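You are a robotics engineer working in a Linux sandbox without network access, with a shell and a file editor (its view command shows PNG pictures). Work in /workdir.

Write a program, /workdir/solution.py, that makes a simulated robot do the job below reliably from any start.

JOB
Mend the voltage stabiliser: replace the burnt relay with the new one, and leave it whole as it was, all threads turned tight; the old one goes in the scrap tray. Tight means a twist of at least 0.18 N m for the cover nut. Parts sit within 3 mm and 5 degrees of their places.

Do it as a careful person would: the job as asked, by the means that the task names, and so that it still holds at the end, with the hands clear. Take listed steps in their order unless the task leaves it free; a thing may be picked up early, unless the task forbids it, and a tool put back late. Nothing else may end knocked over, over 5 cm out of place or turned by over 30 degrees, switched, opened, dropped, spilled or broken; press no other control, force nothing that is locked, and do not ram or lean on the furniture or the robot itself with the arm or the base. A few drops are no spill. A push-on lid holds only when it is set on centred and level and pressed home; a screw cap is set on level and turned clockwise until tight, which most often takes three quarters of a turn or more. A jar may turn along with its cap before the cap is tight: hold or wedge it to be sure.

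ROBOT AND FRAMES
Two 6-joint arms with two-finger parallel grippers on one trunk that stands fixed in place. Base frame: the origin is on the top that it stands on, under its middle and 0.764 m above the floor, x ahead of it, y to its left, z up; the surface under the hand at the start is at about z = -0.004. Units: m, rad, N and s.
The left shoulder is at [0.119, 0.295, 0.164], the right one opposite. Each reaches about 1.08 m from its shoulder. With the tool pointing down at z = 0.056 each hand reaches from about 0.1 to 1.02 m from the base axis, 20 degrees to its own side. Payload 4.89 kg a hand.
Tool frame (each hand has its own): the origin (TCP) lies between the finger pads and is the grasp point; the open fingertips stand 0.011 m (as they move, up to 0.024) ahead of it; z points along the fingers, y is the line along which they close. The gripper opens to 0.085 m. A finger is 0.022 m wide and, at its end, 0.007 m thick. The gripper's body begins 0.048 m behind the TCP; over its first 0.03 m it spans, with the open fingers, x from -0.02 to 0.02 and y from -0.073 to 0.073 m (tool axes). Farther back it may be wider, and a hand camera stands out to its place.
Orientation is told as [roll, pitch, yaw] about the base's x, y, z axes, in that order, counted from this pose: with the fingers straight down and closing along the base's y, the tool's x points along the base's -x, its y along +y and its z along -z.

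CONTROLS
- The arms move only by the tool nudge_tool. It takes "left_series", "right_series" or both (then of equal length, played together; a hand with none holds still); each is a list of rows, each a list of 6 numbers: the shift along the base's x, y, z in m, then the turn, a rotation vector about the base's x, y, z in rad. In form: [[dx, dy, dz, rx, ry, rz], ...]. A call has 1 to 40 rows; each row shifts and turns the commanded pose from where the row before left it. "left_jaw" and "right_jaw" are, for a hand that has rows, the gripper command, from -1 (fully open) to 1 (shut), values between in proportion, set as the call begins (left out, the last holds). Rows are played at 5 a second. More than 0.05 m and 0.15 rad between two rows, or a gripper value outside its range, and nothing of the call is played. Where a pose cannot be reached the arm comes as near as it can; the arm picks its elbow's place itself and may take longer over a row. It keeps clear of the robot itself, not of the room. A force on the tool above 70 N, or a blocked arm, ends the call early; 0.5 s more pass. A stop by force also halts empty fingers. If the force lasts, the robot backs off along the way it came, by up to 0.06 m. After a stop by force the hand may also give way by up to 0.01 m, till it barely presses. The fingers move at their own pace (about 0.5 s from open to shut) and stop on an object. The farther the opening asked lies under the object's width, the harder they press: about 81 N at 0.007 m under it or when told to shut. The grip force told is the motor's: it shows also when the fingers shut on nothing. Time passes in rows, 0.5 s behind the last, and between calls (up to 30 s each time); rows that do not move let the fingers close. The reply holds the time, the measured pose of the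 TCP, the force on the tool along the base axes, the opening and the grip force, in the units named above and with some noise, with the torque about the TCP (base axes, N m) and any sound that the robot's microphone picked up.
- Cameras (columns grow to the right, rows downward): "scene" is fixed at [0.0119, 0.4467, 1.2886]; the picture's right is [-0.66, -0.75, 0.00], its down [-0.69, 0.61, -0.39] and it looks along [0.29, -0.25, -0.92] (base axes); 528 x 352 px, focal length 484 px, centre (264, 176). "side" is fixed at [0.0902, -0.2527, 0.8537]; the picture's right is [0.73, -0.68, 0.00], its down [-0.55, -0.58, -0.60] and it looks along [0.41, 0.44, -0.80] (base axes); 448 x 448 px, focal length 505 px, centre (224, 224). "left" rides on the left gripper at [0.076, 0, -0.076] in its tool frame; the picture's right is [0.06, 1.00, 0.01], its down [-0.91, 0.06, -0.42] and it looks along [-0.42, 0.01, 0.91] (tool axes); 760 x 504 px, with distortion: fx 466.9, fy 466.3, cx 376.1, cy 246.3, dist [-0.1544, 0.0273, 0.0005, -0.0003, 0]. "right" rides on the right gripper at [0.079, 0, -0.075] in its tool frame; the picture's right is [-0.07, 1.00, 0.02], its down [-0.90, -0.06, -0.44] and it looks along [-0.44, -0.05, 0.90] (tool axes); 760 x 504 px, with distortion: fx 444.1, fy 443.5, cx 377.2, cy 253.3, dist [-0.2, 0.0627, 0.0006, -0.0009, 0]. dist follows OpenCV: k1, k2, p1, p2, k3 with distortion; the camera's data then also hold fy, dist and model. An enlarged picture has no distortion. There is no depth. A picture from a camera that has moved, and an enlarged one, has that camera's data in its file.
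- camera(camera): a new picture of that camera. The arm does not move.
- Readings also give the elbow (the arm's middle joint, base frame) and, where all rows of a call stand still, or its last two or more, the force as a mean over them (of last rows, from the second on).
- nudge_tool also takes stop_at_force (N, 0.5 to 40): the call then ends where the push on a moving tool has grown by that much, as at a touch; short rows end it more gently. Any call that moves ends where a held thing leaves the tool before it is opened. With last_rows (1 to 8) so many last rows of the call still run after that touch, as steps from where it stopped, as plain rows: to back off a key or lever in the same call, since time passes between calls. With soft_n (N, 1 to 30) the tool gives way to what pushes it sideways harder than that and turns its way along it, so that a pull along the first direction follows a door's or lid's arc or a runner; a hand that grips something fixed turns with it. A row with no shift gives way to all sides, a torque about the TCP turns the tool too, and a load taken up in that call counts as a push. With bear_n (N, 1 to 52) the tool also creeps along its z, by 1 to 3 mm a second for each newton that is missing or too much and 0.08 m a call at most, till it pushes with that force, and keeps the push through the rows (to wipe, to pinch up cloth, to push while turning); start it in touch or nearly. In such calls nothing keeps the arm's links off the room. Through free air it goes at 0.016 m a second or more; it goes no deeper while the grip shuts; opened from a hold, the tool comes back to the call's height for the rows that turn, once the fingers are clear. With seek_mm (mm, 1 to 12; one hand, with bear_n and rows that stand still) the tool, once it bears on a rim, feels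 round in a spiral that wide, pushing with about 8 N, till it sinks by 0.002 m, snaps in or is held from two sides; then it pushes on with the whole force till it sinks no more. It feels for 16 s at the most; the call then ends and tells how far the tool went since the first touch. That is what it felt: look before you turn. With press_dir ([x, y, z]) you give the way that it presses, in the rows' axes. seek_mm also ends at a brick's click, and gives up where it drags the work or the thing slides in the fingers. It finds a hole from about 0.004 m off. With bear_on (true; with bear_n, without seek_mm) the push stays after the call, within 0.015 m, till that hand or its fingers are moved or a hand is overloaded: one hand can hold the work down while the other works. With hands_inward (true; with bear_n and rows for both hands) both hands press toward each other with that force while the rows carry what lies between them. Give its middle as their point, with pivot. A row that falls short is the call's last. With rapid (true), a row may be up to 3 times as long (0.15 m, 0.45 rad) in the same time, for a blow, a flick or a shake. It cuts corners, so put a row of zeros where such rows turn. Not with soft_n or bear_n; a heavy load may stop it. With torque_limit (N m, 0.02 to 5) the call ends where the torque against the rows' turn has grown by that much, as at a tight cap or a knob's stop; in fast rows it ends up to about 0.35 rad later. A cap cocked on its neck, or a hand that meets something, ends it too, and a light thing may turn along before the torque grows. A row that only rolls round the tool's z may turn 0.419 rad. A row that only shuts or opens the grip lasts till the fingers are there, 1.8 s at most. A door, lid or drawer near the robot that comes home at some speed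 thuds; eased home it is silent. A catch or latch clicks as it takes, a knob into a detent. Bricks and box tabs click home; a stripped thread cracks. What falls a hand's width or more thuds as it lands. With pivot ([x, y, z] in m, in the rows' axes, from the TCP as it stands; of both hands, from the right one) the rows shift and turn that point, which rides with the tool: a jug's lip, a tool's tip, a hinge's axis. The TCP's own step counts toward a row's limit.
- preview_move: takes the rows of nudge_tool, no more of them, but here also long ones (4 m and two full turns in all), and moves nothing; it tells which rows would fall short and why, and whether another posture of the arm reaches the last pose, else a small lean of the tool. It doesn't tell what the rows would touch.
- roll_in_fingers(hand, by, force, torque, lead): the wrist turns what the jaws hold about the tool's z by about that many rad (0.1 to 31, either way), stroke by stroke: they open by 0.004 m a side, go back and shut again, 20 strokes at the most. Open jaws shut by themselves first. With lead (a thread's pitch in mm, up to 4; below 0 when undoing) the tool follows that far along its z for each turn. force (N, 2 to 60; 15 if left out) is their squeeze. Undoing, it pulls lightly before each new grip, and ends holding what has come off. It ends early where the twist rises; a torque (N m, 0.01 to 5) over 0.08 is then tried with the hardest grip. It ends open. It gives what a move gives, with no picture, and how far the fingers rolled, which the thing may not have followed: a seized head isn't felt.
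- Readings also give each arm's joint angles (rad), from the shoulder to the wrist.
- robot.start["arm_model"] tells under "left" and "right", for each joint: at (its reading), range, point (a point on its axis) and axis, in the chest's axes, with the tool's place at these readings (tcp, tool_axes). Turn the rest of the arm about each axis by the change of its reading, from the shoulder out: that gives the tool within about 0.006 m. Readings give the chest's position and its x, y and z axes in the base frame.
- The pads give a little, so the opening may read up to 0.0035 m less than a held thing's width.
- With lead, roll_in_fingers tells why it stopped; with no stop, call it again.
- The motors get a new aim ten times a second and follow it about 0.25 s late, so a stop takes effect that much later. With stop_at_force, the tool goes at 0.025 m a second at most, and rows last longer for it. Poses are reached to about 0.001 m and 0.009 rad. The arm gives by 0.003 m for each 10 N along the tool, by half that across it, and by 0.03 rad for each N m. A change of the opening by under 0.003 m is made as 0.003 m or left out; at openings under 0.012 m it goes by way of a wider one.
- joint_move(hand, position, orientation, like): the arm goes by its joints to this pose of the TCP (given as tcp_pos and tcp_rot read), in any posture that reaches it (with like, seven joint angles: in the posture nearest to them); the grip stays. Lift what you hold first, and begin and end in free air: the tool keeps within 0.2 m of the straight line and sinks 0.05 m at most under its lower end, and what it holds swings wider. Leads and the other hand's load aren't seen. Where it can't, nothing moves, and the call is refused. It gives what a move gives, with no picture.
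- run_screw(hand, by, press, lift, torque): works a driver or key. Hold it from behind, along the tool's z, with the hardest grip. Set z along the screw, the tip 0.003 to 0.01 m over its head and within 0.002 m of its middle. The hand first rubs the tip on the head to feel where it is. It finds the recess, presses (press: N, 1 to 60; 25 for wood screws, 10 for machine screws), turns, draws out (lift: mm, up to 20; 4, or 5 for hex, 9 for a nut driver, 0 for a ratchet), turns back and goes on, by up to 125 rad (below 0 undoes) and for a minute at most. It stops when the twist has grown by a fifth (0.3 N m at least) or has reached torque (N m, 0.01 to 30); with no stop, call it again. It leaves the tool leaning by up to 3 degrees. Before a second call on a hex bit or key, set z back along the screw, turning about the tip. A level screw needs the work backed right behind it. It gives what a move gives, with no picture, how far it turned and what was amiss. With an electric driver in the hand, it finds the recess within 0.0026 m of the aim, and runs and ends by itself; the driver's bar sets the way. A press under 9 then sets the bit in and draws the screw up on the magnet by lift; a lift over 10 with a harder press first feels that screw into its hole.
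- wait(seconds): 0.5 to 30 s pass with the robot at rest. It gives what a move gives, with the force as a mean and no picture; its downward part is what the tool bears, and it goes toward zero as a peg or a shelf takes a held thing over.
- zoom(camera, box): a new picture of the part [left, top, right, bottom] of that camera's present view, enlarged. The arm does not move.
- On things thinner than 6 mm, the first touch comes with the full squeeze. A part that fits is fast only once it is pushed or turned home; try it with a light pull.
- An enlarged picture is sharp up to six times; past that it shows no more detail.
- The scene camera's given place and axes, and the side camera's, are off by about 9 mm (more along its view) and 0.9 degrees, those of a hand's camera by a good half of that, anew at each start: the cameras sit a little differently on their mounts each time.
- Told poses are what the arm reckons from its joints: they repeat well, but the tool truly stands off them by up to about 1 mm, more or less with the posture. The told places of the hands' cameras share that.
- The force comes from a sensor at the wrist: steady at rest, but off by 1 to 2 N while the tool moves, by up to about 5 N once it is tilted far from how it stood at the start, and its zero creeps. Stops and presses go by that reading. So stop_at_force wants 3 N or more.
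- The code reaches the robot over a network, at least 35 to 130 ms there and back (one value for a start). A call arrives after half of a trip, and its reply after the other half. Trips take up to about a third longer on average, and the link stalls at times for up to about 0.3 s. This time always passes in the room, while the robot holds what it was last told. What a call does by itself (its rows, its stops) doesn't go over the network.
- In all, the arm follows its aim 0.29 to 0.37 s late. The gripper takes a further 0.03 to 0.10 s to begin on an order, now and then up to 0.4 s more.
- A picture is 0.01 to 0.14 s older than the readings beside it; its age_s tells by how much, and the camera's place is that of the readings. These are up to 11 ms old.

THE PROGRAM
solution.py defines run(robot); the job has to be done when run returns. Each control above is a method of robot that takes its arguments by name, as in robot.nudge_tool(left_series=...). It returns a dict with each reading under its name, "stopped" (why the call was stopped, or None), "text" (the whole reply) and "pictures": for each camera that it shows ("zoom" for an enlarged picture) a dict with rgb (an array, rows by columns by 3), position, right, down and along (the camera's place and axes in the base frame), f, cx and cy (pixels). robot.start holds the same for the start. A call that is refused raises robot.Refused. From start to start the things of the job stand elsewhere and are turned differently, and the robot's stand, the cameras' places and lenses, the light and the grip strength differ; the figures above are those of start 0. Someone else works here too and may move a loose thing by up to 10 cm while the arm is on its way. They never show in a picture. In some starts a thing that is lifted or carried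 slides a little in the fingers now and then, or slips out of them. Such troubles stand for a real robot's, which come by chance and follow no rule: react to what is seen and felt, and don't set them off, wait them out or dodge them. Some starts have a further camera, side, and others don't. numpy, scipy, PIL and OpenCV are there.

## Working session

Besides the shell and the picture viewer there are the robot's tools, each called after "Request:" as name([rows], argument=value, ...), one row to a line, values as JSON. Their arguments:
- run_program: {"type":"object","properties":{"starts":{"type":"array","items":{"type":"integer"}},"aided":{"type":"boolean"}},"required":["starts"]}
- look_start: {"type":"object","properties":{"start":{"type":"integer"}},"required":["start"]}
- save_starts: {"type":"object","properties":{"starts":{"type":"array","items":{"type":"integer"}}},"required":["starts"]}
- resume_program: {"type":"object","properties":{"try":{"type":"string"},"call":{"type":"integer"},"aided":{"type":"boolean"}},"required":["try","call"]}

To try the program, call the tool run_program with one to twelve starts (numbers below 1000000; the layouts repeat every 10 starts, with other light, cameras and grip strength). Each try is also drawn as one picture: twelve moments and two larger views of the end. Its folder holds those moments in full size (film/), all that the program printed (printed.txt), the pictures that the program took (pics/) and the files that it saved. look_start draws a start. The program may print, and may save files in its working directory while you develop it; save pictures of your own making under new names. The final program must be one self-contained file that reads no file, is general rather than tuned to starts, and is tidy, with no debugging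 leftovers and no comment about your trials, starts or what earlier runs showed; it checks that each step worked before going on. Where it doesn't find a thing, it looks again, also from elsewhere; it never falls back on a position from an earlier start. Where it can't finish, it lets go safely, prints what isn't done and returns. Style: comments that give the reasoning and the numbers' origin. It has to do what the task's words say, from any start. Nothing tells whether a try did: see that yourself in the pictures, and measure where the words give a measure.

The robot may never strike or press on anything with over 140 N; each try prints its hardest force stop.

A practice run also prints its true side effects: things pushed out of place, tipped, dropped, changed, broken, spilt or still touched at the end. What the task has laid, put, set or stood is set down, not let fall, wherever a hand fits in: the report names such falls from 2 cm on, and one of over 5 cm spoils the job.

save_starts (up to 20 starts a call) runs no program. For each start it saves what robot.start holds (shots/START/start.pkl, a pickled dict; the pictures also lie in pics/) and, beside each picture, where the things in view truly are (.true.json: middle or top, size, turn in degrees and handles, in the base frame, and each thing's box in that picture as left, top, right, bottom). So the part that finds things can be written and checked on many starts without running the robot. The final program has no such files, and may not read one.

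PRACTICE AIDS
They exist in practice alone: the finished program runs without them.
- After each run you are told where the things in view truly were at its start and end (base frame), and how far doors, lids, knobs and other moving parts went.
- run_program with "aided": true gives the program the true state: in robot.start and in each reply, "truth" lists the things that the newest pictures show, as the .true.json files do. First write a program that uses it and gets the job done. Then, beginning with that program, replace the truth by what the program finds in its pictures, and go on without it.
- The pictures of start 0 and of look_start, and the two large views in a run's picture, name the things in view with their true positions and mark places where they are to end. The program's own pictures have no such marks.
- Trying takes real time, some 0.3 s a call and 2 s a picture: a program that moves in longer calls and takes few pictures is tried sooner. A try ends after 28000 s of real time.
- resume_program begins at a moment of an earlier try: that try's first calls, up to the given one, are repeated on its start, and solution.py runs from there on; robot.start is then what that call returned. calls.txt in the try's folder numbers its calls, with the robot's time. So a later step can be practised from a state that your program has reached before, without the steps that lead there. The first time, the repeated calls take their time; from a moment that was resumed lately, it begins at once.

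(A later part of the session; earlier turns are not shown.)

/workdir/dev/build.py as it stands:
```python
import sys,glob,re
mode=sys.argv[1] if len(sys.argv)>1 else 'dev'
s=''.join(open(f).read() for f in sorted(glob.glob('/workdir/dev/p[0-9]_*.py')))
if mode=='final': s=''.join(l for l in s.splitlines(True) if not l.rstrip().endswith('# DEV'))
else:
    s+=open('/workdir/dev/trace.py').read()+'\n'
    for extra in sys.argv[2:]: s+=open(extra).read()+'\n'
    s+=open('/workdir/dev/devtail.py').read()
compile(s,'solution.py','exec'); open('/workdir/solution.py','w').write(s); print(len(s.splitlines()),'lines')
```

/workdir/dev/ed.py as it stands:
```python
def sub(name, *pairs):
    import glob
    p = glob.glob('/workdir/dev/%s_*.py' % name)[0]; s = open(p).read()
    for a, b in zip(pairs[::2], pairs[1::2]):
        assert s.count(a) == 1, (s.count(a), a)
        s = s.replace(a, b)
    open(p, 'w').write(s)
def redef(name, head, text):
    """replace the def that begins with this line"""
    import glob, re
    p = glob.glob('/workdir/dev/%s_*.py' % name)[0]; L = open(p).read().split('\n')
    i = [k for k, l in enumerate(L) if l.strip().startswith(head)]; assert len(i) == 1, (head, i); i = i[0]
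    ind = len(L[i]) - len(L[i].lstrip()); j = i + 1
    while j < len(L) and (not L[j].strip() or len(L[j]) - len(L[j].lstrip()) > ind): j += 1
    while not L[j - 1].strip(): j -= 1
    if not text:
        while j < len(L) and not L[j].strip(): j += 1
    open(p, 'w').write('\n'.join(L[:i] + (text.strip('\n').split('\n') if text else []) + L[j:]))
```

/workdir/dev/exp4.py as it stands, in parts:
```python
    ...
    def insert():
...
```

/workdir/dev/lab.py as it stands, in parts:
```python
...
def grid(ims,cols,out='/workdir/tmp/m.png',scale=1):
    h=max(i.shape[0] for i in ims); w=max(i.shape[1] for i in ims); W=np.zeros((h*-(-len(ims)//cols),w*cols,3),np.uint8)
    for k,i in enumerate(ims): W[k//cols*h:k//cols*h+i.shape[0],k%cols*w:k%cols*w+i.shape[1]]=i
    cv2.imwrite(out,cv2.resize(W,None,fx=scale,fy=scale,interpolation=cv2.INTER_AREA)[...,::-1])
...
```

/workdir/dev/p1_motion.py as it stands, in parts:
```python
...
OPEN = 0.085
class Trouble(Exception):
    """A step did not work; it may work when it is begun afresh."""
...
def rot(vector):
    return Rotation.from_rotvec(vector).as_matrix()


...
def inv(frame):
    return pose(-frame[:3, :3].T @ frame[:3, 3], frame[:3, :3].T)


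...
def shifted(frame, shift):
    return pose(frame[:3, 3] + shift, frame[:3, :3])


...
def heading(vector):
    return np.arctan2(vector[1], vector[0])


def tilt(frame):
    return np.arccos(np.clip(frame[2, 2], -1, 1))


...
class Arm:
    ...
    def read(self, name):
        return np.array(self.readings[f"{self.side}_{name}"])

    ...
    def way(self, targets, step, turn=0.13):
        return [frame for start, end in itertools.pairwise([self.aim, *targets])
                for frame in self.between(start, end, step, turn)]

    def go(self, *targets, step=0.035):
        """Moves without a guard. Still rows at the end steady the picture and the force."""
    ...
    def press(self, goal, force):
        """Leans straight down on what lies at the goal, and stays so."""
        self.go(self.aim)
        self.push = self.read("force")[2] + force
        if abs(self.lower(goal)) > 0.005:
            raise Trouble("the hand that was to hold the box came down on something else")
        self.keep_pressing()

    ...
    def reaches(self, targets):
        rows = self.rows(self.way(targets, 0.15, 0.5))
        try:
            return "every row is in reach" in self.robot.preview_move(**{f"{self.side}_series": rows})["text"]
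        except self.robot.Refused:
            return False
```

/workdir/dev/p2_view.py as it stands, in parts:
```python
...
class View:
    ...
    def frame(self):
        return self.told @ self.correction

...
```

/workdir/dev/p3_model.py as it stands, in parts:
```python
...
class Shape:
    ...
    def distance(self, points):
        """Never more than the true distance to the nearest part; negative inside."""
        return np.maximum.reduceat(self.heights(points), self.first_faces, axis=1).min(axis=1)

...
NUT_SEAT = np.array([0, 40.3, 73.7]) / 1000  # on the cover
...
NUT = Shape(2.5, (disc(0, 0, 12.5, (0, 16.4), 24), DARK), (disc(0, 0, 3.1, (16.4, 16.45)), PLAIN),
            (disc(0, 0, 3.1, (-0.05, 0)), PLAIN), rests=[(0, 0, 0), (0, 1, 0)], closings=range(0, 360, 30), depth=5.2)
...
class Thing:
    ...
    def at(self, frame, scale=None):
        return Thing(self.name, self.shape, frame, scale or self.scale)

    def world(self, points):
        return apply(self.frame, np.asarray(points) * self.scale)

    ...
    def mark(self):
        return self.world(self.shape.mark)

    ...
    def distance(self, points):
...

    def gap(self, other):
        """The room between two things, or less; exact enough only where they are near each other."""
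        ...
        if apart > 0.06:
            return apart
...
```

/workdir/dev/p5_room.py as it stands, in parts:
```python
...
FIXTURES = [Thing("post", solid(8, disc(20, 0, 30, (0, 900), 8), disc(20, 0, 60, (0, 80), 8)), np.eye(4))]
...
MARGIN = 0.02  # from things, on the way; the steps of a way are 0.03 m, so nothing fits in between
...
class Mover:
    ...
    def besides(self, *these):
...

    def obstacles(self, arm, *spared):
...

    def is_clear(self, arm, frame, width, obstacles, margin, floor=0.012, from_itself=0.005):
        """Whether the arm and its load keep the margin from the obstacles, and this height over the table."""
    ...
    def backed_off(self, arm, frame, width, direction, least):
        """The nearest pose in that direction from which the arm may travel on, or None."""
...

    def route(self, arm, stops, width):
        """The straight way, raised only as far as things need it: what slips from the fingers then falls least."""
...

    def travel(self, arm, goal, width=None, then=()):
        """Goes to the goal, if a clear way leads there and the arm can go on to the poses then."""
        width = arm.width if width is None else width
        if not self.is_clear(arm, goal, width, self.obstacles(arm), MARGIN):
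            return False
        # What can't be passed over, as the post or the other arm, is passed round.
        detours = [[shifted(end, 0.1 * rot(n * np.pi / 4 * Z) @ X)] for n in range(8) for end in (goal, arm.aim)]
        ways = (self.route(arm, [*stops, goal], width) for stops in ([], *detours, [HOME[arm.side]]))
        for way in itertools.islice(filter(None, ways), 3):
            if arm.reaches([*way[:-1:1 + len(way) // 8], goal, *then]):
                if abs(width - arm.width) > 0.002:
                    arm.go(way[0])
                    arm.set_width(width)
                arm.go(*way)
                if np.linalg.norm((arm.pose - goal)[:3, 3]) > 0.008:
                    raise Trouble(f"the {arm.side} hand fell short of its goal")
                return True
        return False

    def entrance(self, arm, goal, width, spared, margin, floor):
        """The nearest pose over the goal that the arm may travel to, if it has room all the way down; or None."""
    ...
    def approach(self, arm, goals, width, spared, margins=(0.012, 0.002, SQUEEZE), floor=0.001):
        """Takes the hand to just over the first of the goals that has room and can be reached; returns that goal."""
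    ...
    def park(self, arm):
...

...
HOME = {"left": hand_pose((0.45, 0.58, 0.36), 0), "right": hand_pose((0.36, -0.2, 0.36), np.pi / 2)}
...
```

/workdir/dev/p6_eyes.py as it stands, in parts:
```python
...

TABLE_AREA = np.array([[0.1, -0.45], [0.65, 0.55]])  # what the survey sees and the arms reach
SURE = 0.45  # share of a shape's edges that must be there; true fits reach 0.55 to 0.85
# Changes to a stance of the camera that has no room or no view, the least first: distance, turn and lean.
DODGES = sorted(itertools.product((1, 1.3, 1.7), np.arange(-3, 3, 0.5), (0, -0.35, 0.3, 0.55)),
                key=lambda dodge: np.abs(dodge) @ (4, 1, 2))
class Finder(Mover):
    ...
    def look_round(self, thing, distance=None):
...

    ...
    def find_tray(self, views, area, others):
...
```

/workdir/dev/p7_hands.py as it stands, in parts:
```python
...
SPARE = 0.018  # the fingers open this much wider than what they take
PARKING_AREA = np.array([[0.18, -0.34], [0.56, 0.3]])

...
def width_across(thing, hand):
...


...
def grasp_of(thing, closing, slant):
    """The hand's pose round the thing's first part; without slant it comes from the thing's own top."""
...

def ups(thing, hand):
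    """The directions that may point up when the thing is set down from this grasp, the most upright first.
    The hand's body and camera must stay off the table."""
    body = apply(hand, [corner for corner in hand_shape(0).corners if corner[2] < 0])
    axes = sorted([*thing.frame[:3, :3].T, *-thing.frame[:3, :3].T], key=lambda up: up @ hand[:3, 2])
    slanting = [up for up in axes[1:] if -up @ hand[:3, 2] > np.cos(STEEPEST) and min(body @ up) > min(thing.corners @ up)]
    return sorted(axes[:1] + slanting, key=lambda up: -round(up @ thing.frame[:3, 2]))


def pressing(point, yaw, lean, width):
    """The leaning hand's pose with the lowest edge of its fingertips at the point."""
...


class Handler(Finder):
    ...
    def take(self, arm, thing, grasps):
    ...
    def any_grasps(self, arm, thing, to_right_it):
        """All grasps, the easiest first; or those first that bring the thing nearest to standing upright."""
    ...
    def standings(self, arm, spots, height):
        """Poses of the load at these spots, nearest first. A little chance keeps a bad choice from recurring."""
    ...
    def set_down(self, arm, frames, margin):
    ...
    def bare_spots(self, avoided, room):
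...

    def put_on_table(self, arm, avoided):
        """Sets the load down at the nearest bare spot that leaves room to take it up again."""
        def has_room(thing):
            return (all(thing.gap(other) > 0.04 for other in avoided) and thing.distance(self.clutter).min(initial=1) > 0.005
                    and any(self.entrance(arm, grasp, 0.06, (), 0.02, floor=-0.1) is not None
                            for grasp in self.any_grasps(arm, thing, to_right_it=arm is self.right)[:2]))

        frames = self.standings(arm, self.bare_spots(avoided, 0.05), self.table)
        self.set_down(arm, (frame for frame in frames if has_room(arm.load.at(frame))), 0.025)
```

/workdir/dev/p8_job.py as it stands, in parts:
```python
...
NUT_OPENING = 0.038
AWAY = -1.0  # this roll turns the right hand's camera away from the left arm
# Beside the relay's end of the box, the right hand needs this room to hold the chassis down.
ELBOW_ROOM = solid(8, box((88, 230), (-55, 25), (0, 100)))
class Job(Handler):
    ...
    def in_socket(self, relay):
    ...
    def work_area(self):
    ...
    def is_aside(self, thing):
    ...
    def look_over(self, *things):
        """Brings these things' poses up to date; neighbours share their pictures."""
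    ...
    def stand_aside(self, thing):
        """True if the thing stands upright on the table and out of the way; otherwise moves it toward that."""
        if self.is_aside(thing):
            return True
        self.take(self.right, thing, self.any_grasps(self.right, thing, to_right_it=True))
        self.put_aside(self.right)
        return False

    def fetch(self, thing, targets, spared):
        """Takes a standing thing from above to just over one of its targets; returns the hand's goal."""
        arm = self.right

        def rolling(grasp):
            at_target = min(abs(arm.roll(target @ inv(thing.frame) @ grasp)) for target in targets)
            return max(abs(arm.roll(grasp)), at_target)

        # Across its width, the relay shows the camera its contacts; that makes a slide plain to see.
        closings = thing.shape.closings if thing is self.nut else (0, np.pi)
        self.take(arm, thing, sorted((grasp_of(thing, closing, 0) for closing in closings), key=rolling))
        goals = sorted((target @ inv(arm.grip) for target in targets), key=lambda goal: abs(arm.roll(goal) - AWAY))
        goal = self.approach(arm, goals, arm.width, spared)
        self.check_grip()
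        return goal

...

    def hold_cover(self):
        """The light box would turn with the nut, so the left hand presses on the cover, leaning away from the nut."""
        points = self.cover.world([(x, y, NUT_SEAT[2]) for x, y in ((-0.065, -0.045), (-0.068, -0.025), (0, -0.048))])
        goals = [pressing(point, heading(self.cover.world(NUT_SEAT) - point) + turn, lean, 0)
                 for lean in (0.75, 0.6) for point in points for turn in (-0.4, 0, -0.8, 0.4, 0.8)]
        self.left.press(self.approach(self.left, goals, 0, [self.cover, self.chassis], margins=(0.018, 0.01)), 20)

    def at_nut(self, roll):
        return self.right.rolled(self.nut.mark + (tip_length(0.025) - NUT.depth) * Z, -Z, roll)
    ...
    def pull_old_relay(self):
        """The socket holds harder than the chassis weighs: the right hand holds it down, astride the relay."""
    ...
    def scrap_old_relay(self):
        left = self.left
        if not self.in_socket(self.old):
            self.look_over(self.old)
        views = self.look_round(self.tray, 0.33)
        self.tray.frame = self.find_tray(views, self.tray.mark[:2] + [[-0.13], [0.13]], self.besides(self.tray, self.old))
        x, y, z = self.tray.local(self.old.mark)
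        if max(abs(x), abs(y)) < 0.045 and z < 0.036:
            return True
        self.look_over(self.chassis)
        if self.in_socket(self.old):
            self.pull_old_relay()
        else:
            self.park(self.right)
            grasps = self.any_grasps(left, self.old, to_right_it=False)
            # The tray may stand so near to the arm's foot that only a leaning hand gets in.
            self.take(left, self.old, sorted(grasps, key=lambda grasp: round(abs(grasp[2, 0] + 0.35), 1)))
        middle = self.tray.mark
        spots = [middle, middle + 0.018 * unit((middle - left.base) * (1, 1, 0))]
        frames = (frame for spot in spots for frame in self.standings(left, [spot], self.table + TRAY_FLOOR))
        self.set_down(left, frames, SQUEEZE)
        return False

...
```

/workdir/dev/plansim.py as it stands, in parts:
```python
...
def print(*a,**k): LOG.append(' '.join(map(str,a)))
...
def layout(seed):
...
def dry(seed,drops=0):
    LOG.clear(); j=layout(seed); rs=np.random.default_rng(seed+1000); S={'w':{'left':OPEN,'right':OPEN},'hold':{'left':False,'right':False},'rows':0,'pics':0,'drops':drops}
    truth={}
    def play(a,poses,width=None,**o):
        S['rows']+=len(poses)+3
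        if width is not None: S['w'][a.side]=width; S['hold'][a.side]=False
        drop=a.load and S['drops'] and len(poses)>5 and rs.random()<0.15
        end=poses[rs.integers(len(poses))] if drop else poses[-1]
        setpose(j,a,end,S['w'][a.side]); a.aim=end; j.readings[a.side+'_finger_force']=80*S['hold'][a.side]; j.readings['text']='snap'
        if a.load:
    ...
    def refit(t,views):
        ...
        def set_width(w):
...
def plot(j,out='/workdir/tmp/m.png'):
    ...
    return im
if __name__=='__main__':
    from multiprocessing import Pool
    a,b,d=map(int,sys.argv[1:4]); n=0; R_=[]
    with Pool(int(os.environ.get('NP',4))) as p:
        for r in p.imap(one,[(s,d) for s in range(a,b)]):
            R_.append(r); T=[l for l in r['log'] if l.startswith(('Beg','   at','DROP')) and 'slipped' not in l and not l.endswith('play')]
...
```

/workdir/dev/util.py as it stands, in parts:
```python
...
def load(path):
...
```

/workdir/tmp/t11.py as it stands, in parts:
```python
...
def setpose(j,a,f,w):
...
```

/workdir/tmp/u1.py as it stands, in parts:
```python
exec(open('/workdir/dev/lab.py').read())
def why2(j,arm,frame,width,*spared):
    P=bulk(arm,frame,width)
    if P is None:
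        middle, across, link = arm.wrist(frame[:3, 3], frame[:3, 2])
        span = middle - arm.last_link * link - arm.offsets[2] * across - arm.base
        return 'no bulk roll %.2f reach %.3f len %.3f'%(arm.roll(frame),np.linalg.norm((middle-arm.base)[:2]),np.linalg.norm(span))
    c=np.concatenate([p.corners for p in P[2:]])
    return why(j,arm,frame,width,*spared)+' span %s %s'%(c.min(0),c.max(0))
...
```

View /workdir/tmp/m.png

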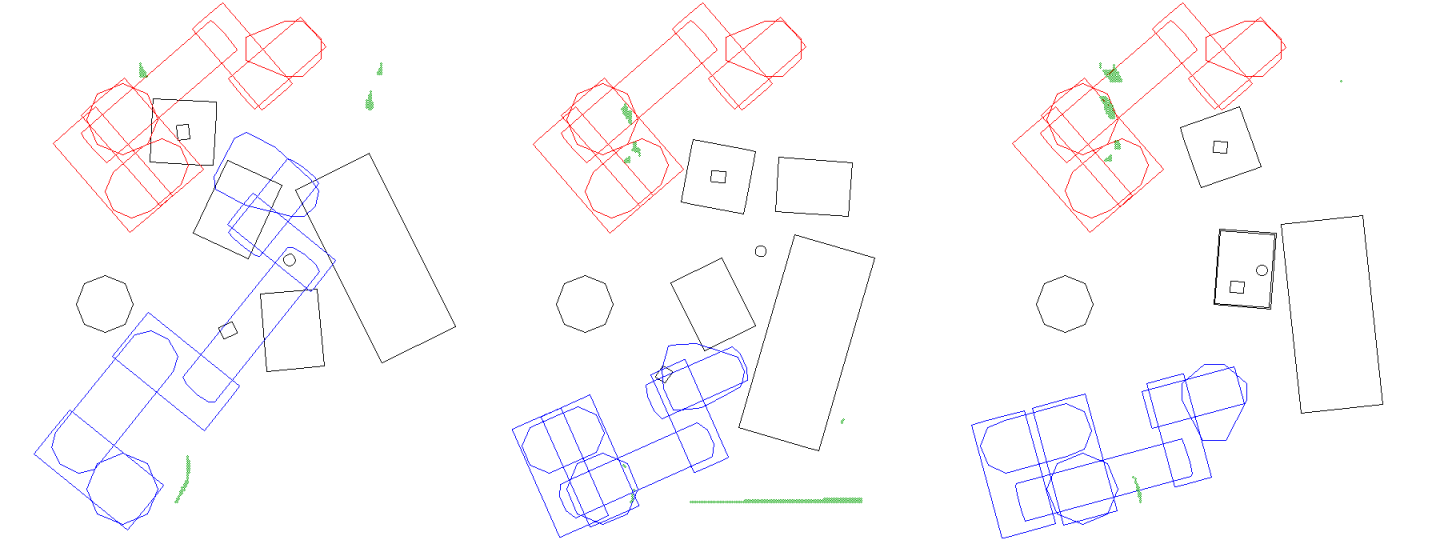

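```bash
cd /workdir; cat > tmp/e3.py <<'E'
import sys; sys.path.insert(0,'dev')
from ed import *
sub('p6','itertools.product((1, 1.3, 1.7),','itertools.product((1, 1.3, 1.7, 2.2),')
sub('p7','''def ups(thing, hand):''','''def top_grasps(thing):
    """The grasps for fitting a part. Across its width, the relay shows the camera its contacts, and so any slide."""
    return [grasp_of(thing, closing, 0) for closing in (thing.shape.closings if thing.shape is NUT else (0, np.pi))]


def ups(thing, hand):''')
redef('p7','def put_on_table','''
    def is_handy(self, arm, thing, margin):
        """Whether there is room for the grasp that the thing needs next, and for lifting it."""
        grasps = top_grasps(thing) if tilt(thing.frame) < 0.1 else self.any_grasps(arm, thing, arm is self.right)[:2]
        return any(self.is_clear(arm, shifted(grasp, 0.1 * Z), OPEN, FIXTURES, margin)
                   and self.entrance(arm, grasp, width_across(thing, grasp) + SPARE, [thing], margin, floor=-0.1) is not None
                   for grasp in grasps)

    def put_on_table(self, arm, avoided):
        """Sets the load down at the nearest bare spot that leaves room to take it up again."""
        def has_room(thing):
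            return (all(thing.gap(other) > 0.045 for other in avoided)
                    and thing.distance(self.clutter).min(initial=1) > 0.005 and self.is_handy(arm, thing, 0.02))

        frames = self.standings(arm, self.bare_spots(avoided, 0.05), self.table)
        self.set_down(arm, (frame for frame in frames if has_room(arm.load.at(frame))), 0.025)
''')
sub('p7','PARKING_AREA = np.array([[0.18, -0.34], [0.56, 0.3]])','PARKING_AREA = np.array([[0.2, -0.34], [0.58, 0.32]])')
sub('p8','''        if self.is_aside(thing):
            return True
''','''        if self.is_aside(thing) and self.is_handy(self.right, thing, 0.002):
            return True
''','''        # Across its width, the relay shows the camera its contacts; that makes a slide plain to see.
        closings = thing.shape.closings if thing is self.nut else (0, np.pi)
        self.take(arm, thing, sorted((grasp_of(thing, closing, 0) for closing in closings), key=rolling))
''','''        self.take(arm, thing, sorted(top_grasps(thing), key=rolling))
''','''        if not self.in_socket(self.old):
            self.look_over(self.old)
        views = self.look_round(self.tray, 0.33)
        self.tray.frame = self.find_tray(views, self.tray.mark[:2] + [[-0.13], [0.13]], self.besides(self.tray, self.old))
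''','''        views = self.look_round(self.tray, 0.33)
        self.tray.frame = self.find_tray(views, self.tray.mark[:2] + [[-0.13], [0.13]], self.besides(self.tray, self.old))
        if not (self.in_socket(self.old) or self.refit(self.old, views)):
            self.look_over(self.old)
''','''        self.look_over(self.chassis)
        if self.in_socket(self.old):
            self.pull_old_relay()
        else:
            self.park(self.right)
''','''        self.look_over(self.chassis)
        if self.in_socket(self.old):
            self.pull_old_relay()
        else:
            self.look_over(self.old)
            self.park(self.right)
''')
E
python tmp/e3.py; sed -i 's/    LOG.clear(); j=layout(seed);/    global RANDOM; RANDOM=np.random.default_rng(seed)\n    LOG.clear(); j=layout(seed);/; s/get(.NP.,4)/get("NP",2)/' dev/plansim.py; export OMP_NUM_THREADS=1 OPENBLAS_NUM_THREADS=1; time python dev/plansim.py 0 50 0
```

```text
16 take_cover_off cpu 11 rows 700 the right hand has no room to get there.    at take_cover_off > stand_aside > put_aside > put_on_table > set_down > approach    at free_hands > put_aside > put_on_table > set_down > approach
26 take_cover_off cpu 6 rows 650 the right hand has no room to get there.    at take_cover_off > stand_aside > put_aside > put_on_table > set_down > approach    at free_hands > put_aside > put_on_table > set_down > approach
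35 take_nut_off cpu 136 rows 1516 the left hand has no room to get there.    at take_nut_off > reach_for_nut > hold_cover > approach
46 take_cover_off cpu 10 rows 790 the right hand has no room to get there.    at take_cover_off > stand_aside > put_aside > put_on_table > set_down > approach    at free_hands > put_aside > put_on_table > set_down > approach
failed 4 of 50 cpu [  8.98  13.41 136.08] rows [2216. 2296. 2366.] pics [57. 57. 57.]
real	5m7.298s
user	10m7.625s
sys	0m0.162s
```

```bash
cd /workdir; export OMP_NUM_THREADS=1 OPENBLAS_NUM_THREADS=1; cat > tmp/u4.py <<'E'
__name__='x'; exec(open('dev/plansim.py').read())
ims=[]
for s in (16,26,46):
    r,j=dry(s); ims.append(plot(j,None))
j=self=layout(35); o=j.entrance(j.right,j.at_nut(AWAY),NUT_OPENING,[j.nut,j.cover,j.chassis],0.012,0); setpose(j,j.right,o,NUT_OPENING)
for xy in ((-0.065, -0.045), (-0.068, -0.025), (0, -0.048),(-0.07,0.0),(-0.07,0.04),(0.04,-0.048),(-0.035,-0.048)):
    point=self.cover.world((*xy,NUT_SEAT[2]))
    for lean in (0.9,0.75,0.6):
        row=[]
        for turn in (-1.2,-0.8,-0.4,0,0.4,0.8,1.2):
            g=pressing(point, heading(self.cover.world(NUT_SEAT) - point) + turn, lean, 0)
            row.append(sum(j.entrance(j.left,g,0,[j.cover,j.chassis],m,0.001) is not None for m in (0.018,0.01,0.002)))
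        builtins.print(xy,lean,row)
point=self.cover.world((-0.068,-0.025,NUT_SEAT[2])); g=pressing(point, heading(self.cover.world(NUT_SEAT) - point) -0.8, 0.75, 0); setpose(j,j.left,g,0); builtins.print(why(j,j.left,g,0,j.cover,j.chassis))
ims.append(plot(j,None))
grid(ims,4,scale=0.6)
E
python tmp/u4.py | cut -c1-170
```

```text
(-0.065, -0.045) 0.9 [0, 0, 0, 0, 0, 0, 0]
(-0.065, -0.045) 0.75 [0, 0, 0, 0, 0, 0, 0]
(-0.065, -0.045) 0.6 [0, 0, 0, 0, 3, 0, 0]
(-0.068, -0.025) 0.9 [0, 0, 0, 0, 3, 0, 0]
(-0.068, -0.025) 0.75 [0, 0, 0, 0, 3, 0, 0]
(-0.068, -0.025) 0.6 [0, 0, 0, 0, 0, 0, 0]
(0, -0.048) 0.9 [0, 0, 0, 0, 0, 0, 0]
(0, -0.048) 0.75 [0, 0, 0, 0, 0, 0, 0]
(0, -0.048) 0.6 [0, 0, 0, 0, 0, 0, 0]
(-0.07, 0.0) 0.9 [0, 0, 0, 0, 0, 0, 0]
(-0.07, 0.0) 0.75 [0, 0, 0, 0, 0, 0, 0]
(-0.07, 0.0) 0.6 [0, 0, 0, 0, 0, 0, 0]
(-0.07, 0.04) 0.9 [0, 0, 0, 0, 0, 0, 0]
(-0.07, 0.04) 0.75 [0, 0, 0, 0, 0, 0, 0]
(-0.07, 0.04) 0.6 [0, 0, 0, 0, 0, 0, 0]
(0.04, -0.048) 0.9 [0, 0, 0, 0, 0, 0, 0]
(0.04, -0.048) 0.75 [0, 0, 0, 0, 0, 0, 0]
(0.04, -0.048) 0.6 [0, 0, 0, 0, 0, 0, 0]
(-0.035, -0.048) 0.9 [0, 0, 0, 0, 0, 0, 0]
(-0.035, -0.048) 0.75 [0, 0, 0, 0, 0, 0, 0]
(-0.035, -0.048) 0.6 [0, 0, 0, 3, 0, 0, 0]
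no bulk (roll 1.66)
```

View /workdir/tmp/m.png

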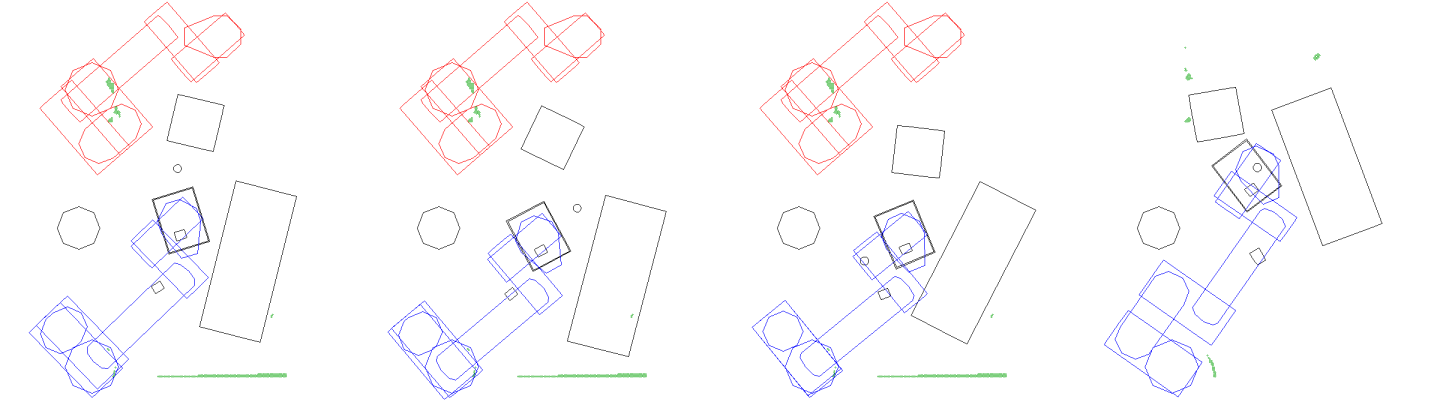

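```bash
cd /workdir; export OMP_NUM_THREADS=1 OPENBLAS_NUM_THREADS=1; cat > tmp/u5.py <<'E'
__name__='x'; exec(open('dev/plansim.py').read()); src=open('tmp/u1.py').read(); exec(src[src.index('def why2'):src.index("if __name__")]); P=builtins.print
j=self=layout(35); o=j.entrance(j.right,j.at_nut(AWAY),NUT_OPENING,[j.nut,j.cover,j.chassis],0.012,0); setpose(j,j.right,o,NUT_OPENING)
P(j.cover.frame[:3,3],np.degrees(heading(j.cover.frame[:,0])),o[:3,3])
for xy in ((-0.065, -0.045), (-0.068, -0.025), (-0.07,0.0),(-0.07,0.04)):
    point=self.cover.world((*xy,NUT_SEAT[2]))
    for lean in (0.75,):
        for turn in (-0.8,-0.4,0,0.4,0.8):
            g=pressing(point, heading(self.cover.world(NUT_SEAT) - point) + turn, lean, 0)
            P(xy,turn,why2(j,j.left,g,0,j.cover,j.chassis).split('span')[0])
point=self.cover.world((-0.068,-0.025,NUT_SEAT[2])); g=pressing(point, heading(self.cover.world(NUT_SEAT) - point) +0.4, 0.75, 0)
e=j.entrance(j.left,g,0,[j.cover,j.chassis],0.018,0.001)
for f in j.left.way([e],0.03):
    if j.backed_off(j.left,f,0,Z,0) is None: P(f[:3,3],why2(j,j.left,f,0))
setpose(j,j.left,g,0); plot(j)
E
python tmp/u5.py | cut -c1-170
```

```text
[ 0.29  0.16 -0.  ] -52.73406915262924 [0.32 0.18 0.14]
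(-0.065, -0.045) -0.8 no bulk roll 0.93 reach 0.117 len 0.115
(-0.065, -0.045) -0.4 no bulk roll -0.23 reach 0.169 len 0.052
(-0.065, -0.045) 0 no bulk roll -0.92 reach 0.238 len 0.125
(-0.065, -0.045) 0.4 arm6-post 18 hand7-post 24 own [140 148 155 122  46] low 80 
(-0.065, -0.045) 0.8 hand7-post -11 arm6-post 16 own [131 131 180 137  51] low 80 
(-0.068, -0.025) -0.8 no bulk roll 1.66 reach 0.104 len 0.156
(-0.068, -0.025) -0.4 no bulk roll 0.55 reach 0.132 len 0.096
(-0.068, -0.025) 0 no bulk roll -0.54 reach 0.196 len 0.080
(-0.068, -0.025) 0.4 hand7-hand 28 hand7-nut 42 own [115 103 103 105  43] low 80 
(-0.068, -0.025) 0.8 hand7-post 11 hand7-hand 20 own [135 144 167 131  49] low 80 
(-0.07, 0.0) -0.8 no bulk roll 2.57 reach 0.129 len 0.186
(-0.07, 0.0) -0.4 no bulk roll 1.42 reach 0.103 len 0.144
(-0.07, 0.0) 0 no bulk roll 0.20 reach 0.141 len 0.053
(-0.07, 0.0) 0.4 no bulk roll -0.66 reach 0.206 len 0.091
(-0.07, 0.0) 0.8 hand7-hand 15 hand7-nut 37 own [124 111 117 111  47] low 80 
(-0.07, 0.04) -0.8 hand7-hand 18 hand7-nut 30 own [ 98   3  29 139  55] low 80 
(-0.07, 0.04) -0.4 arm3-post 23 hand7-hand 23 own [ 59 -34  -4 126  60] low 80 
(-0.07, 0.04) 0 no bulk roll 2.26 reach 0.119 len 0.178
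(-0.07, 0.04) 0.4 no bulk roll 0.98 reach 0.116 len 0.118
(-0.07, 0.04) 0.8 no bulk roll -0.19 reach 0.167 len 0.050
[0.23 0.22 0.14] hand7-hand 13 hand7-cover 28 own [101  77  94 122  51] low 123 span [-0.26  0.11  0.11] [0.26 0.66 0.61]
```

View /workdir/tmp/m.png

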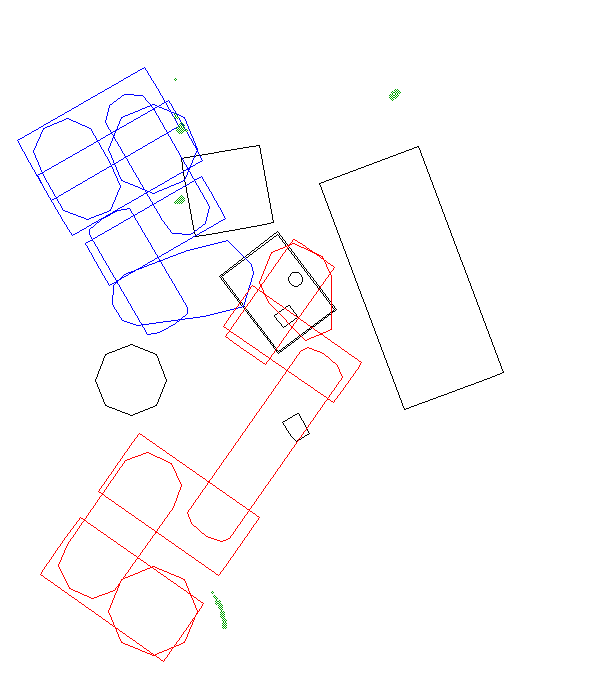

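```bash
cd /workdir; cat > tmp/e4.py <<'E'
import sys; sys.path.insert(0,'dev')
from ed import *
redef('p5','def travel','''
    def detours(self, arm, goal, width):
        """Stops on the way to try: none, then round what can't be passed over, as the post or the other arm."""
        yield []
        blocked = [frame for frame in arm.way([goal], 0.03) if self.backed_off(arm, frame, width, Z, 0) is None]
        for frame, distance, n in itertools.product(blocked[len(blocked) // 2:][:1], (0.04, 0.08, 0.14), range(8)):
            stop = shifted(frame, distance * rot(n * np.pi / 4 * Z) @ X)
            if self.is_clear(arm, stop, width, self.obstacles(arm), MARGIN):
                yield [stop]
        yield [HOME[arm.side]]

    def travel(self, arm, goal, width=None, then=()):
        """Goes to the goal, if a clear way leads there and the arm can go on to the poses then."""
        width = arm.width if width is None else width
        if not self.is_clear(arm, goal, width, self.obstacles(arm), MARGIN):
            return False
        for stops in self.detours(arm, goal, width):
            way = self.route(arm, [*stops, goal], width)
            if way and arm.reaches([*way[:-1:1 + len(way) // 8], goal, *then]):
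                if abs(width - arm.width) > 0.002:
                    arm.go(way[0])
                    arm.set_width(width)
                arm.go(*way)
                if np.linalg.norm((arm.pose - goal)[:3, 3]) > 0.008:
                    raise Trouble(f"the {arm.side} hand fell short of its goal")
                return True
        return False
''')
redef('p8','def hold_cover','''
    def hold_cover(self):
        """The light box would turn with the nut, so the left hand presses on the cover, leaning away from the nut."""
        turns = sorted(np.arange(-1.2, 0.9, 0.2), key=lambda turn: abs(turn + 0.35))
        goals = [pressing(point, heading(self.cover.world(NUT_SEAT) - point) + turn, lean, 0)
                 for lean in (0.75, 0.6) for point in self.cover.world(HOLDS) for turn in turns]
        self.left.press(self.approach(self.left, goals, 0, [self.cover, self.chassis], margins=(0.018, 0.01)), 20)
''')
sub('p8','''# Beside the relay's end''','''# Places on the cover's top that are 15 mm inside its edge, and far enough from the nut for a second hand.
HOLDS = np.array([(-65, -45, 73.7), (-68, -25, 73.7), (-35, -48, 73.7), (0, -48, 73.7)]) / 1000
# Beside the relay's end''')
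sub('p7','[[0.2, -0.34], [0.58, 0.32]]','[[0.2, -0.34], [0.65, 0.47]]')
sub('p6','[[0.1, -0.45], [0.65, 0.55]]','[[0.1, -0.45], [0.72, 0.56]]')
E
python tmp/e4.py; sed -i 's/a,b,d=map(int,sys.argv\[1:4\]);/seeds=eval(sys.argv[1]); d=int(sys.argv[2]);/; s/for s in range(a,b)/for s in seeds/' dev/plansim.py; export OMP_NUM_THREADS=1 OPENBLAS_NUM_THREADS=1; time python dev/plansim.py "[16,26,35,46]+list(range(10))" 0; python dev/build.py
```

```text
16 take_cover_off cpu 20 rows 694 the right hand has no room to get there.    at take_cover_off > stand_aside > put_aside > put_on_table > set_down > approach    at free_hands > put_aside > put_on_table > set_down > approach
46 take_cover_off cpu 20 rows 790 the right hand has no room to get there.    at take_cover_off > stand_aside > put_aside > put_on_table > set_down > approach    at free_hands > put_aside > put_on_table > set_down > approach
failed 2 of 14 cpu [ 9.06 16.96 19.88] rows [2167.5 2292.7 2337. ] pics [54. 57. 57.]
1651 lines
real	1m14.522s
user	2m24.220s
sys	0m0.096s
```

```bash
cd /workdir; export OMP_NUM_THREADS=1 OPENBLAS_NUM_THREADS=1; cat > tmp/u6.py <<'E'
__name__='x'; exec(open('dev/plansim.py').read()); src=open('tmp/u1.py').read(); exec(src[src.index('def why2'):src.index("if __name__")]); P=builtins.print
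r,j=dry(16); self=j; arm=j.right; av=self.besides(arm.load, self.chassis) + self.work_area() + FIXTURES; n=0
for f in self.standings(arm, self.bare_spots(av, 0.05), self.table):
    t=arm.load.at(f)
    if all(t.gap(o)>0.045 for o in av) and t.distance(self.clutter).min(initial=1) > 0.005:
        n+=1
        if n%8==1: P(t.mark,self.is_handy(arm,t,0.02),why2(j,arm,f@inv(arm.grip),arm.width), '|', why2(j,arm,shifted(f@inv(arm.grip),0.1*Z),arm.width)[:40])
E
python tmp/u6.py | cut -c1-200 | head -30
```

```text
[0.56 0.26 0.08] True arm5-leaflet 24 hand7-leaflet 31 own [538 478 224 141  58] low -0 span [-0.08 -0.37  0.07] [0.65 0.33 0.47] | cover8-leaflet 46 hand7-leaflet 66 own [
[ 0.2  -0.32  0.08] False cover8-new relay 51 cover8-leaflet 60 own [ 25 -17  14 136  66] low -0 span [-0.39 -0.48  0.07] [ 0.3  -0.1   0.41] | cover8-new relay 58 cover8-leaflet 79 ow
[ 0.22 -0.34  0.08] False cover8-new relay 49 hand7-new relay 64 own [ 10  -6  24 138  67] low -0 span [-0.36 -0.49  0.07] [ 0.29 -0.07  0.43] | cover8-new relay 62 cover8-leaflet 93 ow
[0.58 0.26 0.08] True arm5-leaflet 21 arm4-leaflet 35 own [550 490 231 140  59] low -0 span [-0.08 -0.37  0.07] [0.67 0.33 0.46] | arm4-chassis 62 hand7-arm6 65 own [578 5
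[0.64 0.24 0.08] False arm5-leaflet 21 arm4-leaflet 21 own [571 513 244 138  60] low -0 span [-0.07 -0.36  0.07] [0.75 0.31 0.43] | no bulk roll -2.22 reach 0.879 len 0.815
[ 0.2  -0.34  0.08] False no bulk roll -2.86 reach 0.161 len 0.173 | no bulk roll -2.86 reach 0.161 len 0.273
[0.64 0.26 0.08] False no bulk roll -1.68 reach 0.894 len 0.802 | no bulk roll -1.68 reach 0.894 len 0.830
[0.64 0.26 0.08] False no bulk roll -2.20 reach 0.894 len 0.802 | no bulk roll -2.20 reach 0.894 len 0.830
[0.62 0.3  0.08] False no bulk roll -1.11 reach 0.912 len 0.821 | no bulk roll -1.11 reach 0.912 len 0.847
[ 0.24 -0.34  0.08] False cover8-new relay 46 hand7-new relay 62 own [ 17  17  44 142  62] low 0 span [-0.34 -0.5   0.07] [ 0.31 -0.1   0.48] | cover8-new relay 58 cover8-leaflet 89 ow
[0.62 0.32 0.08] False no bulk roll -0.57 reach 0.928 len 0.836 | no bulk roll -0.57 reach 0.928 len 0.862
[0.58 0.34 0.08] False no bulk roll -0.52 reach 0.921 len 0.829 | no bulk roll -0.52 reach 0.921 len 0.856
[0.64 0.32 0.08] False no bulk roll -1.11 reach 0.940 len 0.848 | no bulk roll -1.11 reach 0.940 len 0.874
[0.62 0.3  0.08] False no bulk roll 0.46 reach 0.912 len 0.821 | no bulk roll 0.46 reach 0.912 len 0.847
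[0.62 0.3  0.08] False no bulk roll -2.68 reach 0.912 len 0.821 | no bulk roll -2.68 reach 0.912 len 0.847
[0.6  0.3  0.08] False no bulk roll 2.57 reach 0.900 len 0.809 | no bulk roll 2.57 reach 0.900 len 0.836
[0.58 0.32 0.08] False no bulk roll 2.60 reach 0.904 len 0.813 | no bulk roll 2.60 reach 0.904 len 0.840
[0.58 0.38 0.08] False no bulk roll -1.02 reach 0.954 len 0.862 | no bulk roll -1.02 reach 0.954 len 0.888
[0.64 0.3  0.08] False no bulk roll 0.45 reach 0.925 len 0.833 | no bulk roll 0.45 reach 0.925 len 0.859
[0.62 0.34 0.08] False no bulk roll -0.03 reach 0.944 len 0.852 | no bulk roll -0.03 reach 0.944 len 0.878
[0.62 0.3  0.08] False no bulk roll 1.51 reach 0.912 len 0.821 | no bulk roll 1.51 reach 0.912 len 0.847
[0.64 0.32 0.08] False no bulk roll 0.46 reach 0.940 len 0.848 | no bulk roll 0.46 reach 0.940 len 0.874
[0.58 0.42 0.08] False no bulk roll -0.99 reach 0.988 len 0.896 | no bulk roll -0.99 reach 0.988 len 0.920
[0.64 0.38 0.08] False no bulk roll -1.06 reach 0.988 len 0.896 | no bulk roll -1.06 reach 0.988 len 0.920
[0.62 0.38 0.08] False no bulk roll -0.52 reach 0.976 len 0.884 | no bulk roll -0.52 reach 0.976 len 0.909
[0.62 0.34 0.08] False no bulk roll 0.49 reach 0.944 len 0.852 | no bulk roll 0.49 reach 0.944 len 0.878
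[0.6  0.4  0.08] False no bulk roll -1.54 reach 0.982 len 0.889 | no bulk roll -1.54 reach 0.982 len 0.914
[0.6  0.36 0.08] False no bulk roll 1.05 reach 0.949 len 0.857 | no bulk roll 1.05 reach 0.949 len 0.882
[0.62 0.42 0.08] False no bulk roll -1.02 reach 1.010 len 0.917 | no bulk roll -1.02 reach 1.010 len 0.941
[0.64 0.36 0.08] False no bulk roll -2.12 reach 0.972 len 0.880 | no bulk roll -2.12 reach 0.972 len 0.905
```

```bash
cd /workdir; cat > tmp/e5.py <<'E'
import sys; sys.path.insert(0,'dev')
from ed import *
redef('p7','def put_on_table','''
    def put_on_table(self, arm, avoided):
        """Sets the load down at the nearest bare spot that leaves room to take it up again; ample room, if it can."""
        def has_room(thing, room):
            return (all(thing.gap(other) > room for other in avoided)
                    and thing.distance(self.clutter).min(initial=1) > 0.005 and self.is_handy(arm, thing, room / 2))

        spots = self.bare_spots(avoided, 0.05)
        self.set_down(arm, (frame for room in (0.045, 0.02) for frame in self.standings(arm, spots, self.table)
                            if has_room(arm.load.at(frame), room)), 0.012)
''')
E
python tmp/e5.py; export OMP_NUM_THREADS=1 OPENBLAS_NUM_THREADS=1; time python dev/plansim.py "[16,26,36,46,56,66,76,86]" 0; python dev/build.py; (python dev/plansim.py "range(60)" 3 > tmp/ps_drop.txt 2>&1 &)
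```

```text
46 scrap_old_relay cpu 13 rows 2942 the left hand has no room to get there.    at scrap_old_relay > pull_old_relay > grip > grip > approach
failed 1 of 8 cpu [ 7.88 11.5  13.03] rows [2211.  2509.4 2942. ] pics [55.5 64.2 81. ]
1652 lines
real	0m40.393s
user	1m12.002s
sys	0m0.099s
```

Request:
run_program(starts=[3,4,5,6,7,9], aided=true)

```text
start 3: the program ran to its end; ended at 919 s after 461 calls; force stops 0; side effects: none; picture: runs/022_start3/film.png
truly, at the start (base frame, m): stabiliser chassis middle [0.35, 0.203, 0.041], turned -79.0 degrees; stabiliser cover middle [0.35, 0.203, 0.051], turned -79.0 degrees; new relay middle [0.297, -0.048, 0.01], turned -88.0 degrees; cover nut middle [0.389, 0.21, 0.083], turned -79.0 degrees; scrap top [0.208, 0.375, 0.001], turned -76.0 degrees; scrap tray middle [0.208, 0.375, 0.012], turned -76.0 degrees; white lamp wire middle [0.64, 0.889, 0.207]
truly, at the end (base frame, m): stabiliser chassis middle [0.354, 0.203, 0.041], turned -80.0 degrees; stabiliser cover middle [0.355, 0.203, 0.051], turned -80.0 degrees; new relay middle [0.348, 0.159, 0.039], turned -78.0 degrees; cover nut middle [0.393, 0.21, 0.083], turned 118.0 degrees; burnt relay middle [0.204, 0.376, 0.022], turned -169.0 degrees; scrap top [0.208, 0.375, 0.001], turned -76.0 degrees; white lamp wire middle [0.64, 0.889, 0.207]; old tape strip middle [0.277, -0.363, -0.001]
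The stabiliser is mended.

start 4: the program ran to its end; ended at 994 s after 495 calls; force stops 0; side effects: none; picture: runs/022_start4/film.png
truly, at the start (base frame, m): stabiliser chassis middle [0.322, 0.217, 0.045], turned -115.0 degrees; stabiliser cover middle [0.322, 0.217, 0.055], turned -115.0 degrees; new relay middle [0.281, -0.044, 0.011], turned -95.0 degrees; cover nut middle [0.36, 0.199, 0.088], turned -115.0 degrees; scrap top [0.202, 0.388, 0.001], turned -91.0 degrees; white lamp wire middle [0.659, 0.898, 0.207]; stabiliser leaflet middle [0.642, 0.111, 0.13], turned -64.0 degrees; scrap tray middle [0.202, 0.388, 0.013], turned -91.0 degrees
truly, at the end (base frame, m): stabiliser chassis middle [0.325, 0.211, 0.045], turned -114.0 degrees; stabiliser cover middle [0.325, 0.212, 0.055], turned -114.0 degrees; new relay middle [0.293, 0.177, 0.042], turned -115.0 degrees; cover nut middle [0.363, 0.194, 0.088], turned 59.0 degrees; burnt relay middle [0.198, 0.39, 0.024], turned -175.0 degrees; scrap top [0.202, 0.388, 0.001], turned -91.0 degrees; white lamp wire middle [0.659, 0.898, 0.207]
Beginning afresh: the nut slid in the fingers. | Beginning afresh: the nut slid in the fingers. | The stabiliser is mended.

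start 5: the program ran to its end; ended at 840 s after 438 calls; force stops 0; side effects: none; picture: runs/022_start5/film.png
truly, at the start (base frame, m): stabiliser chassis middle [0.307, 0.16, 0.036], turned -71.0 degrees; stabiliser cover middle [0.307, 0.16, 0.046], turned -71.0 degrees; new relay middle [0.278, -0.096, 0.004], turned -49.0 degrees; cover nut middle [0.345, 0.172, 0.078], turned -154.0 degrees; scrap top [0.213, 0.376, -0.005], turned -70.0 degrees; stabiliser leaflet middle [0.521, 0.196, 0.123], turned -68.0 degrees; scrap tray middle [0.213, 0.376, 0.005], turned -70.0 degrees; white lamp wire middle [0.572, 0.853, 0.201]
truly, at the end (base frame, m): stabiliser chassis middle [0.307, 0.16, 0.036], turned -71.0 degrees; stabiliser cover middle [0.308, 0.16, 0.046], turned -71.0 degrees; new relay middle [0.307, 0.115, 0.034], turned 109.0 degrees; cover nut middle [0.345, 0.173, 0.077], turned -29.0 degrees; burnt relay middle [0.21, 0.377, 0.016], turned 139.0 degrees; scrap top [0.213, 0.376, -0.005], turned -70.0 degrees; white lamp wire middle [0.572, 0.853, 0.201]
Beginning afresh: the box gave way under the hand that was to hold it. | The stabiliser is mended.

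start 6: the program ran to its end; ended at 902 s after 461 calls; force stops 0; side effects: none; picture: runs/022_start6/film.png
truly, at the start (base frame, m): stabiliser chassis middle [0.313, 0.0, 0.039], turned -64.0 degrees; stabiliser cover middle [0.313, 0.0, 0.049], turned -64.0 degrees; new relay middle [0.187, -0.133, 0.007], turned -95.0 degrees; cover nut middle [0.348, 0.018, 0.08], turned -64.0 degrees; scrap top [0.326, 0.288, -0.002], turned -101.0 degrees; stabiliser leaflet middle [0.531, -0.105, 0.127], turned -106.0 degrees; white lamp wire middle [0.843, 0.596, 0.205]; scrap tray middle [0.326, 0.288, 0.009], turned -101.0 degrees
truly, at the end (base frame, m): stabiliser chassis middle [0.316, -0.001, 0.039], turned -65.0 degrees; stabiliser cover middle [0.317, -0.001, 0.049], turned -65.0 degrees; new relay middle [0.321, -0.045, 0.037], turned 116.0 degrees; cover nut middle [0.352, 0.016, 0.08], turned -85.0 degrees; burnt relay middle [0.327, 0.289, 0.019], turned -124.0 degrees; scrap top [0.326, 0.288, -0.002], turned -101.0 degrees; stabiliser leaflet middle [0.531, -0.105, 0.127], turned -106.0 degrees; white lamp wire middle [0.843, 0.596, 0.205]; taped tail of the lead middle [0.636, 0.735, -0.003]
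The stabiliser is mended.

start 7: the program ran to its end; ended at 1039 s after 544 calls; force stops 0; side effects: none; picture: runs/022_start7/film.png
truly, at the start (base frame, m): stabiliser chassis middle [0.428, 0.08, 0.044], turned -94.0 degrees; stabiliser cover middle [0.428, 0.08, 0.054], turned -94.0 degrees; new relay middle [0.321, -0.063, 0.013], turned -92.0 degrees; cover nut middle [0.467, 0.077, 0.087], turned 11.0 degrees; scrap top [0.373, 0.353, 0.004], turned -70.0 degrees; stabiliser leaflet middle [0.637, -0.025, 0.133], turned -84.0 degrees; scrap tray middle [0.373, 0.353, 0.015], turned -70.0 degrees
truly, at the end (base frame, m): stabiliser chassis middle [0.428, 0.076, 0.044], turned -97.0 degrees; stabiliser cover middle [0.429, 0.075, 0.054], turned -97.0 degrees; new relay middle [0.409, 0.036, 0.043], turned -97.0 degrees; cover nut middle [0.467, 0.071, 0.085], turned 60.0 degrees; burnt relay middle [0.373, 0.354, 0.025], turned -94.0 degrees; scrap top [0.374, 0.353, 0.004], turned -70.0 degrees; stabiliser leaflet middle [0.637, -0.025, 0.133], turned -84.0 degrees; scrap tray middle [0.374, 0.353, 0.015], turned -70.0 degrees
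Beginning afresh: the new relay slipped out of the fingers. | Beginning afresh: the cover slipped out of the fingers. | The stabiliser is mended.

start 9: the program ran to its end; ended at 1515 s after 805 calls; force stops 0; side effects: none; picture: runs/022_start9/film.png
truly, at the start (base frame, m): stabiliser chassis middle [0.39, 0.149, 0.039], turned -80.0 degrees; stabiliser cover middle [0.39, 0.149, 0.049], turned -80.0 degrees; new relay middle [0.335, -0.039, 0.005], turned -107.0 degrees; cover nut middle [0.431, 0.156, 0.083], turned 88.0 degrees; scrap top [0.271, 0.387, -0.005], turned -89.0 degrees; stabiliser leaflet middle [0.677, 0.198, 0.124], turned -88.0 degrees; scrap tray middle [0.271, 0.387, 0.006], turned -89.0 degrees
truly, at the end (base frame, m): stabiliser chassis middle [0.391, 0.146, 0.039], turned -82.0 degrees; stabiliser cover middle [0.392, 0.145, 0.049], turned -82.0 degrees; new relay middle [0.382, 0.1, 0.037], turned -81.0 degrees; cover nut middle [0.433, 0.151, 0.082], turned 107.0 degrees; burnt relay middle [0.27, 0.388, 0.018], turned -110.0 degrees; scrap top [0.271, 0.387, -0.005], turned -89.0 degrees; white lamp wire middle [0.775, 0.81, 0.202]; scrap tray middle [0.271, 0.387, 0.006], turned -89.0 degrees
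Beginning afresh: the box gave way under the hand that was to hold it. | Beginning afresh: the box gave way under the hand that was to hold it. | Beginning afresh: the box gave way under the hand that was to hold it. | Beginning afresh: the box gave way under the hand that was to hold it. | Beginning afresh: the box gave way under the hand that was to hold it. | The stabiliser is mended.
```

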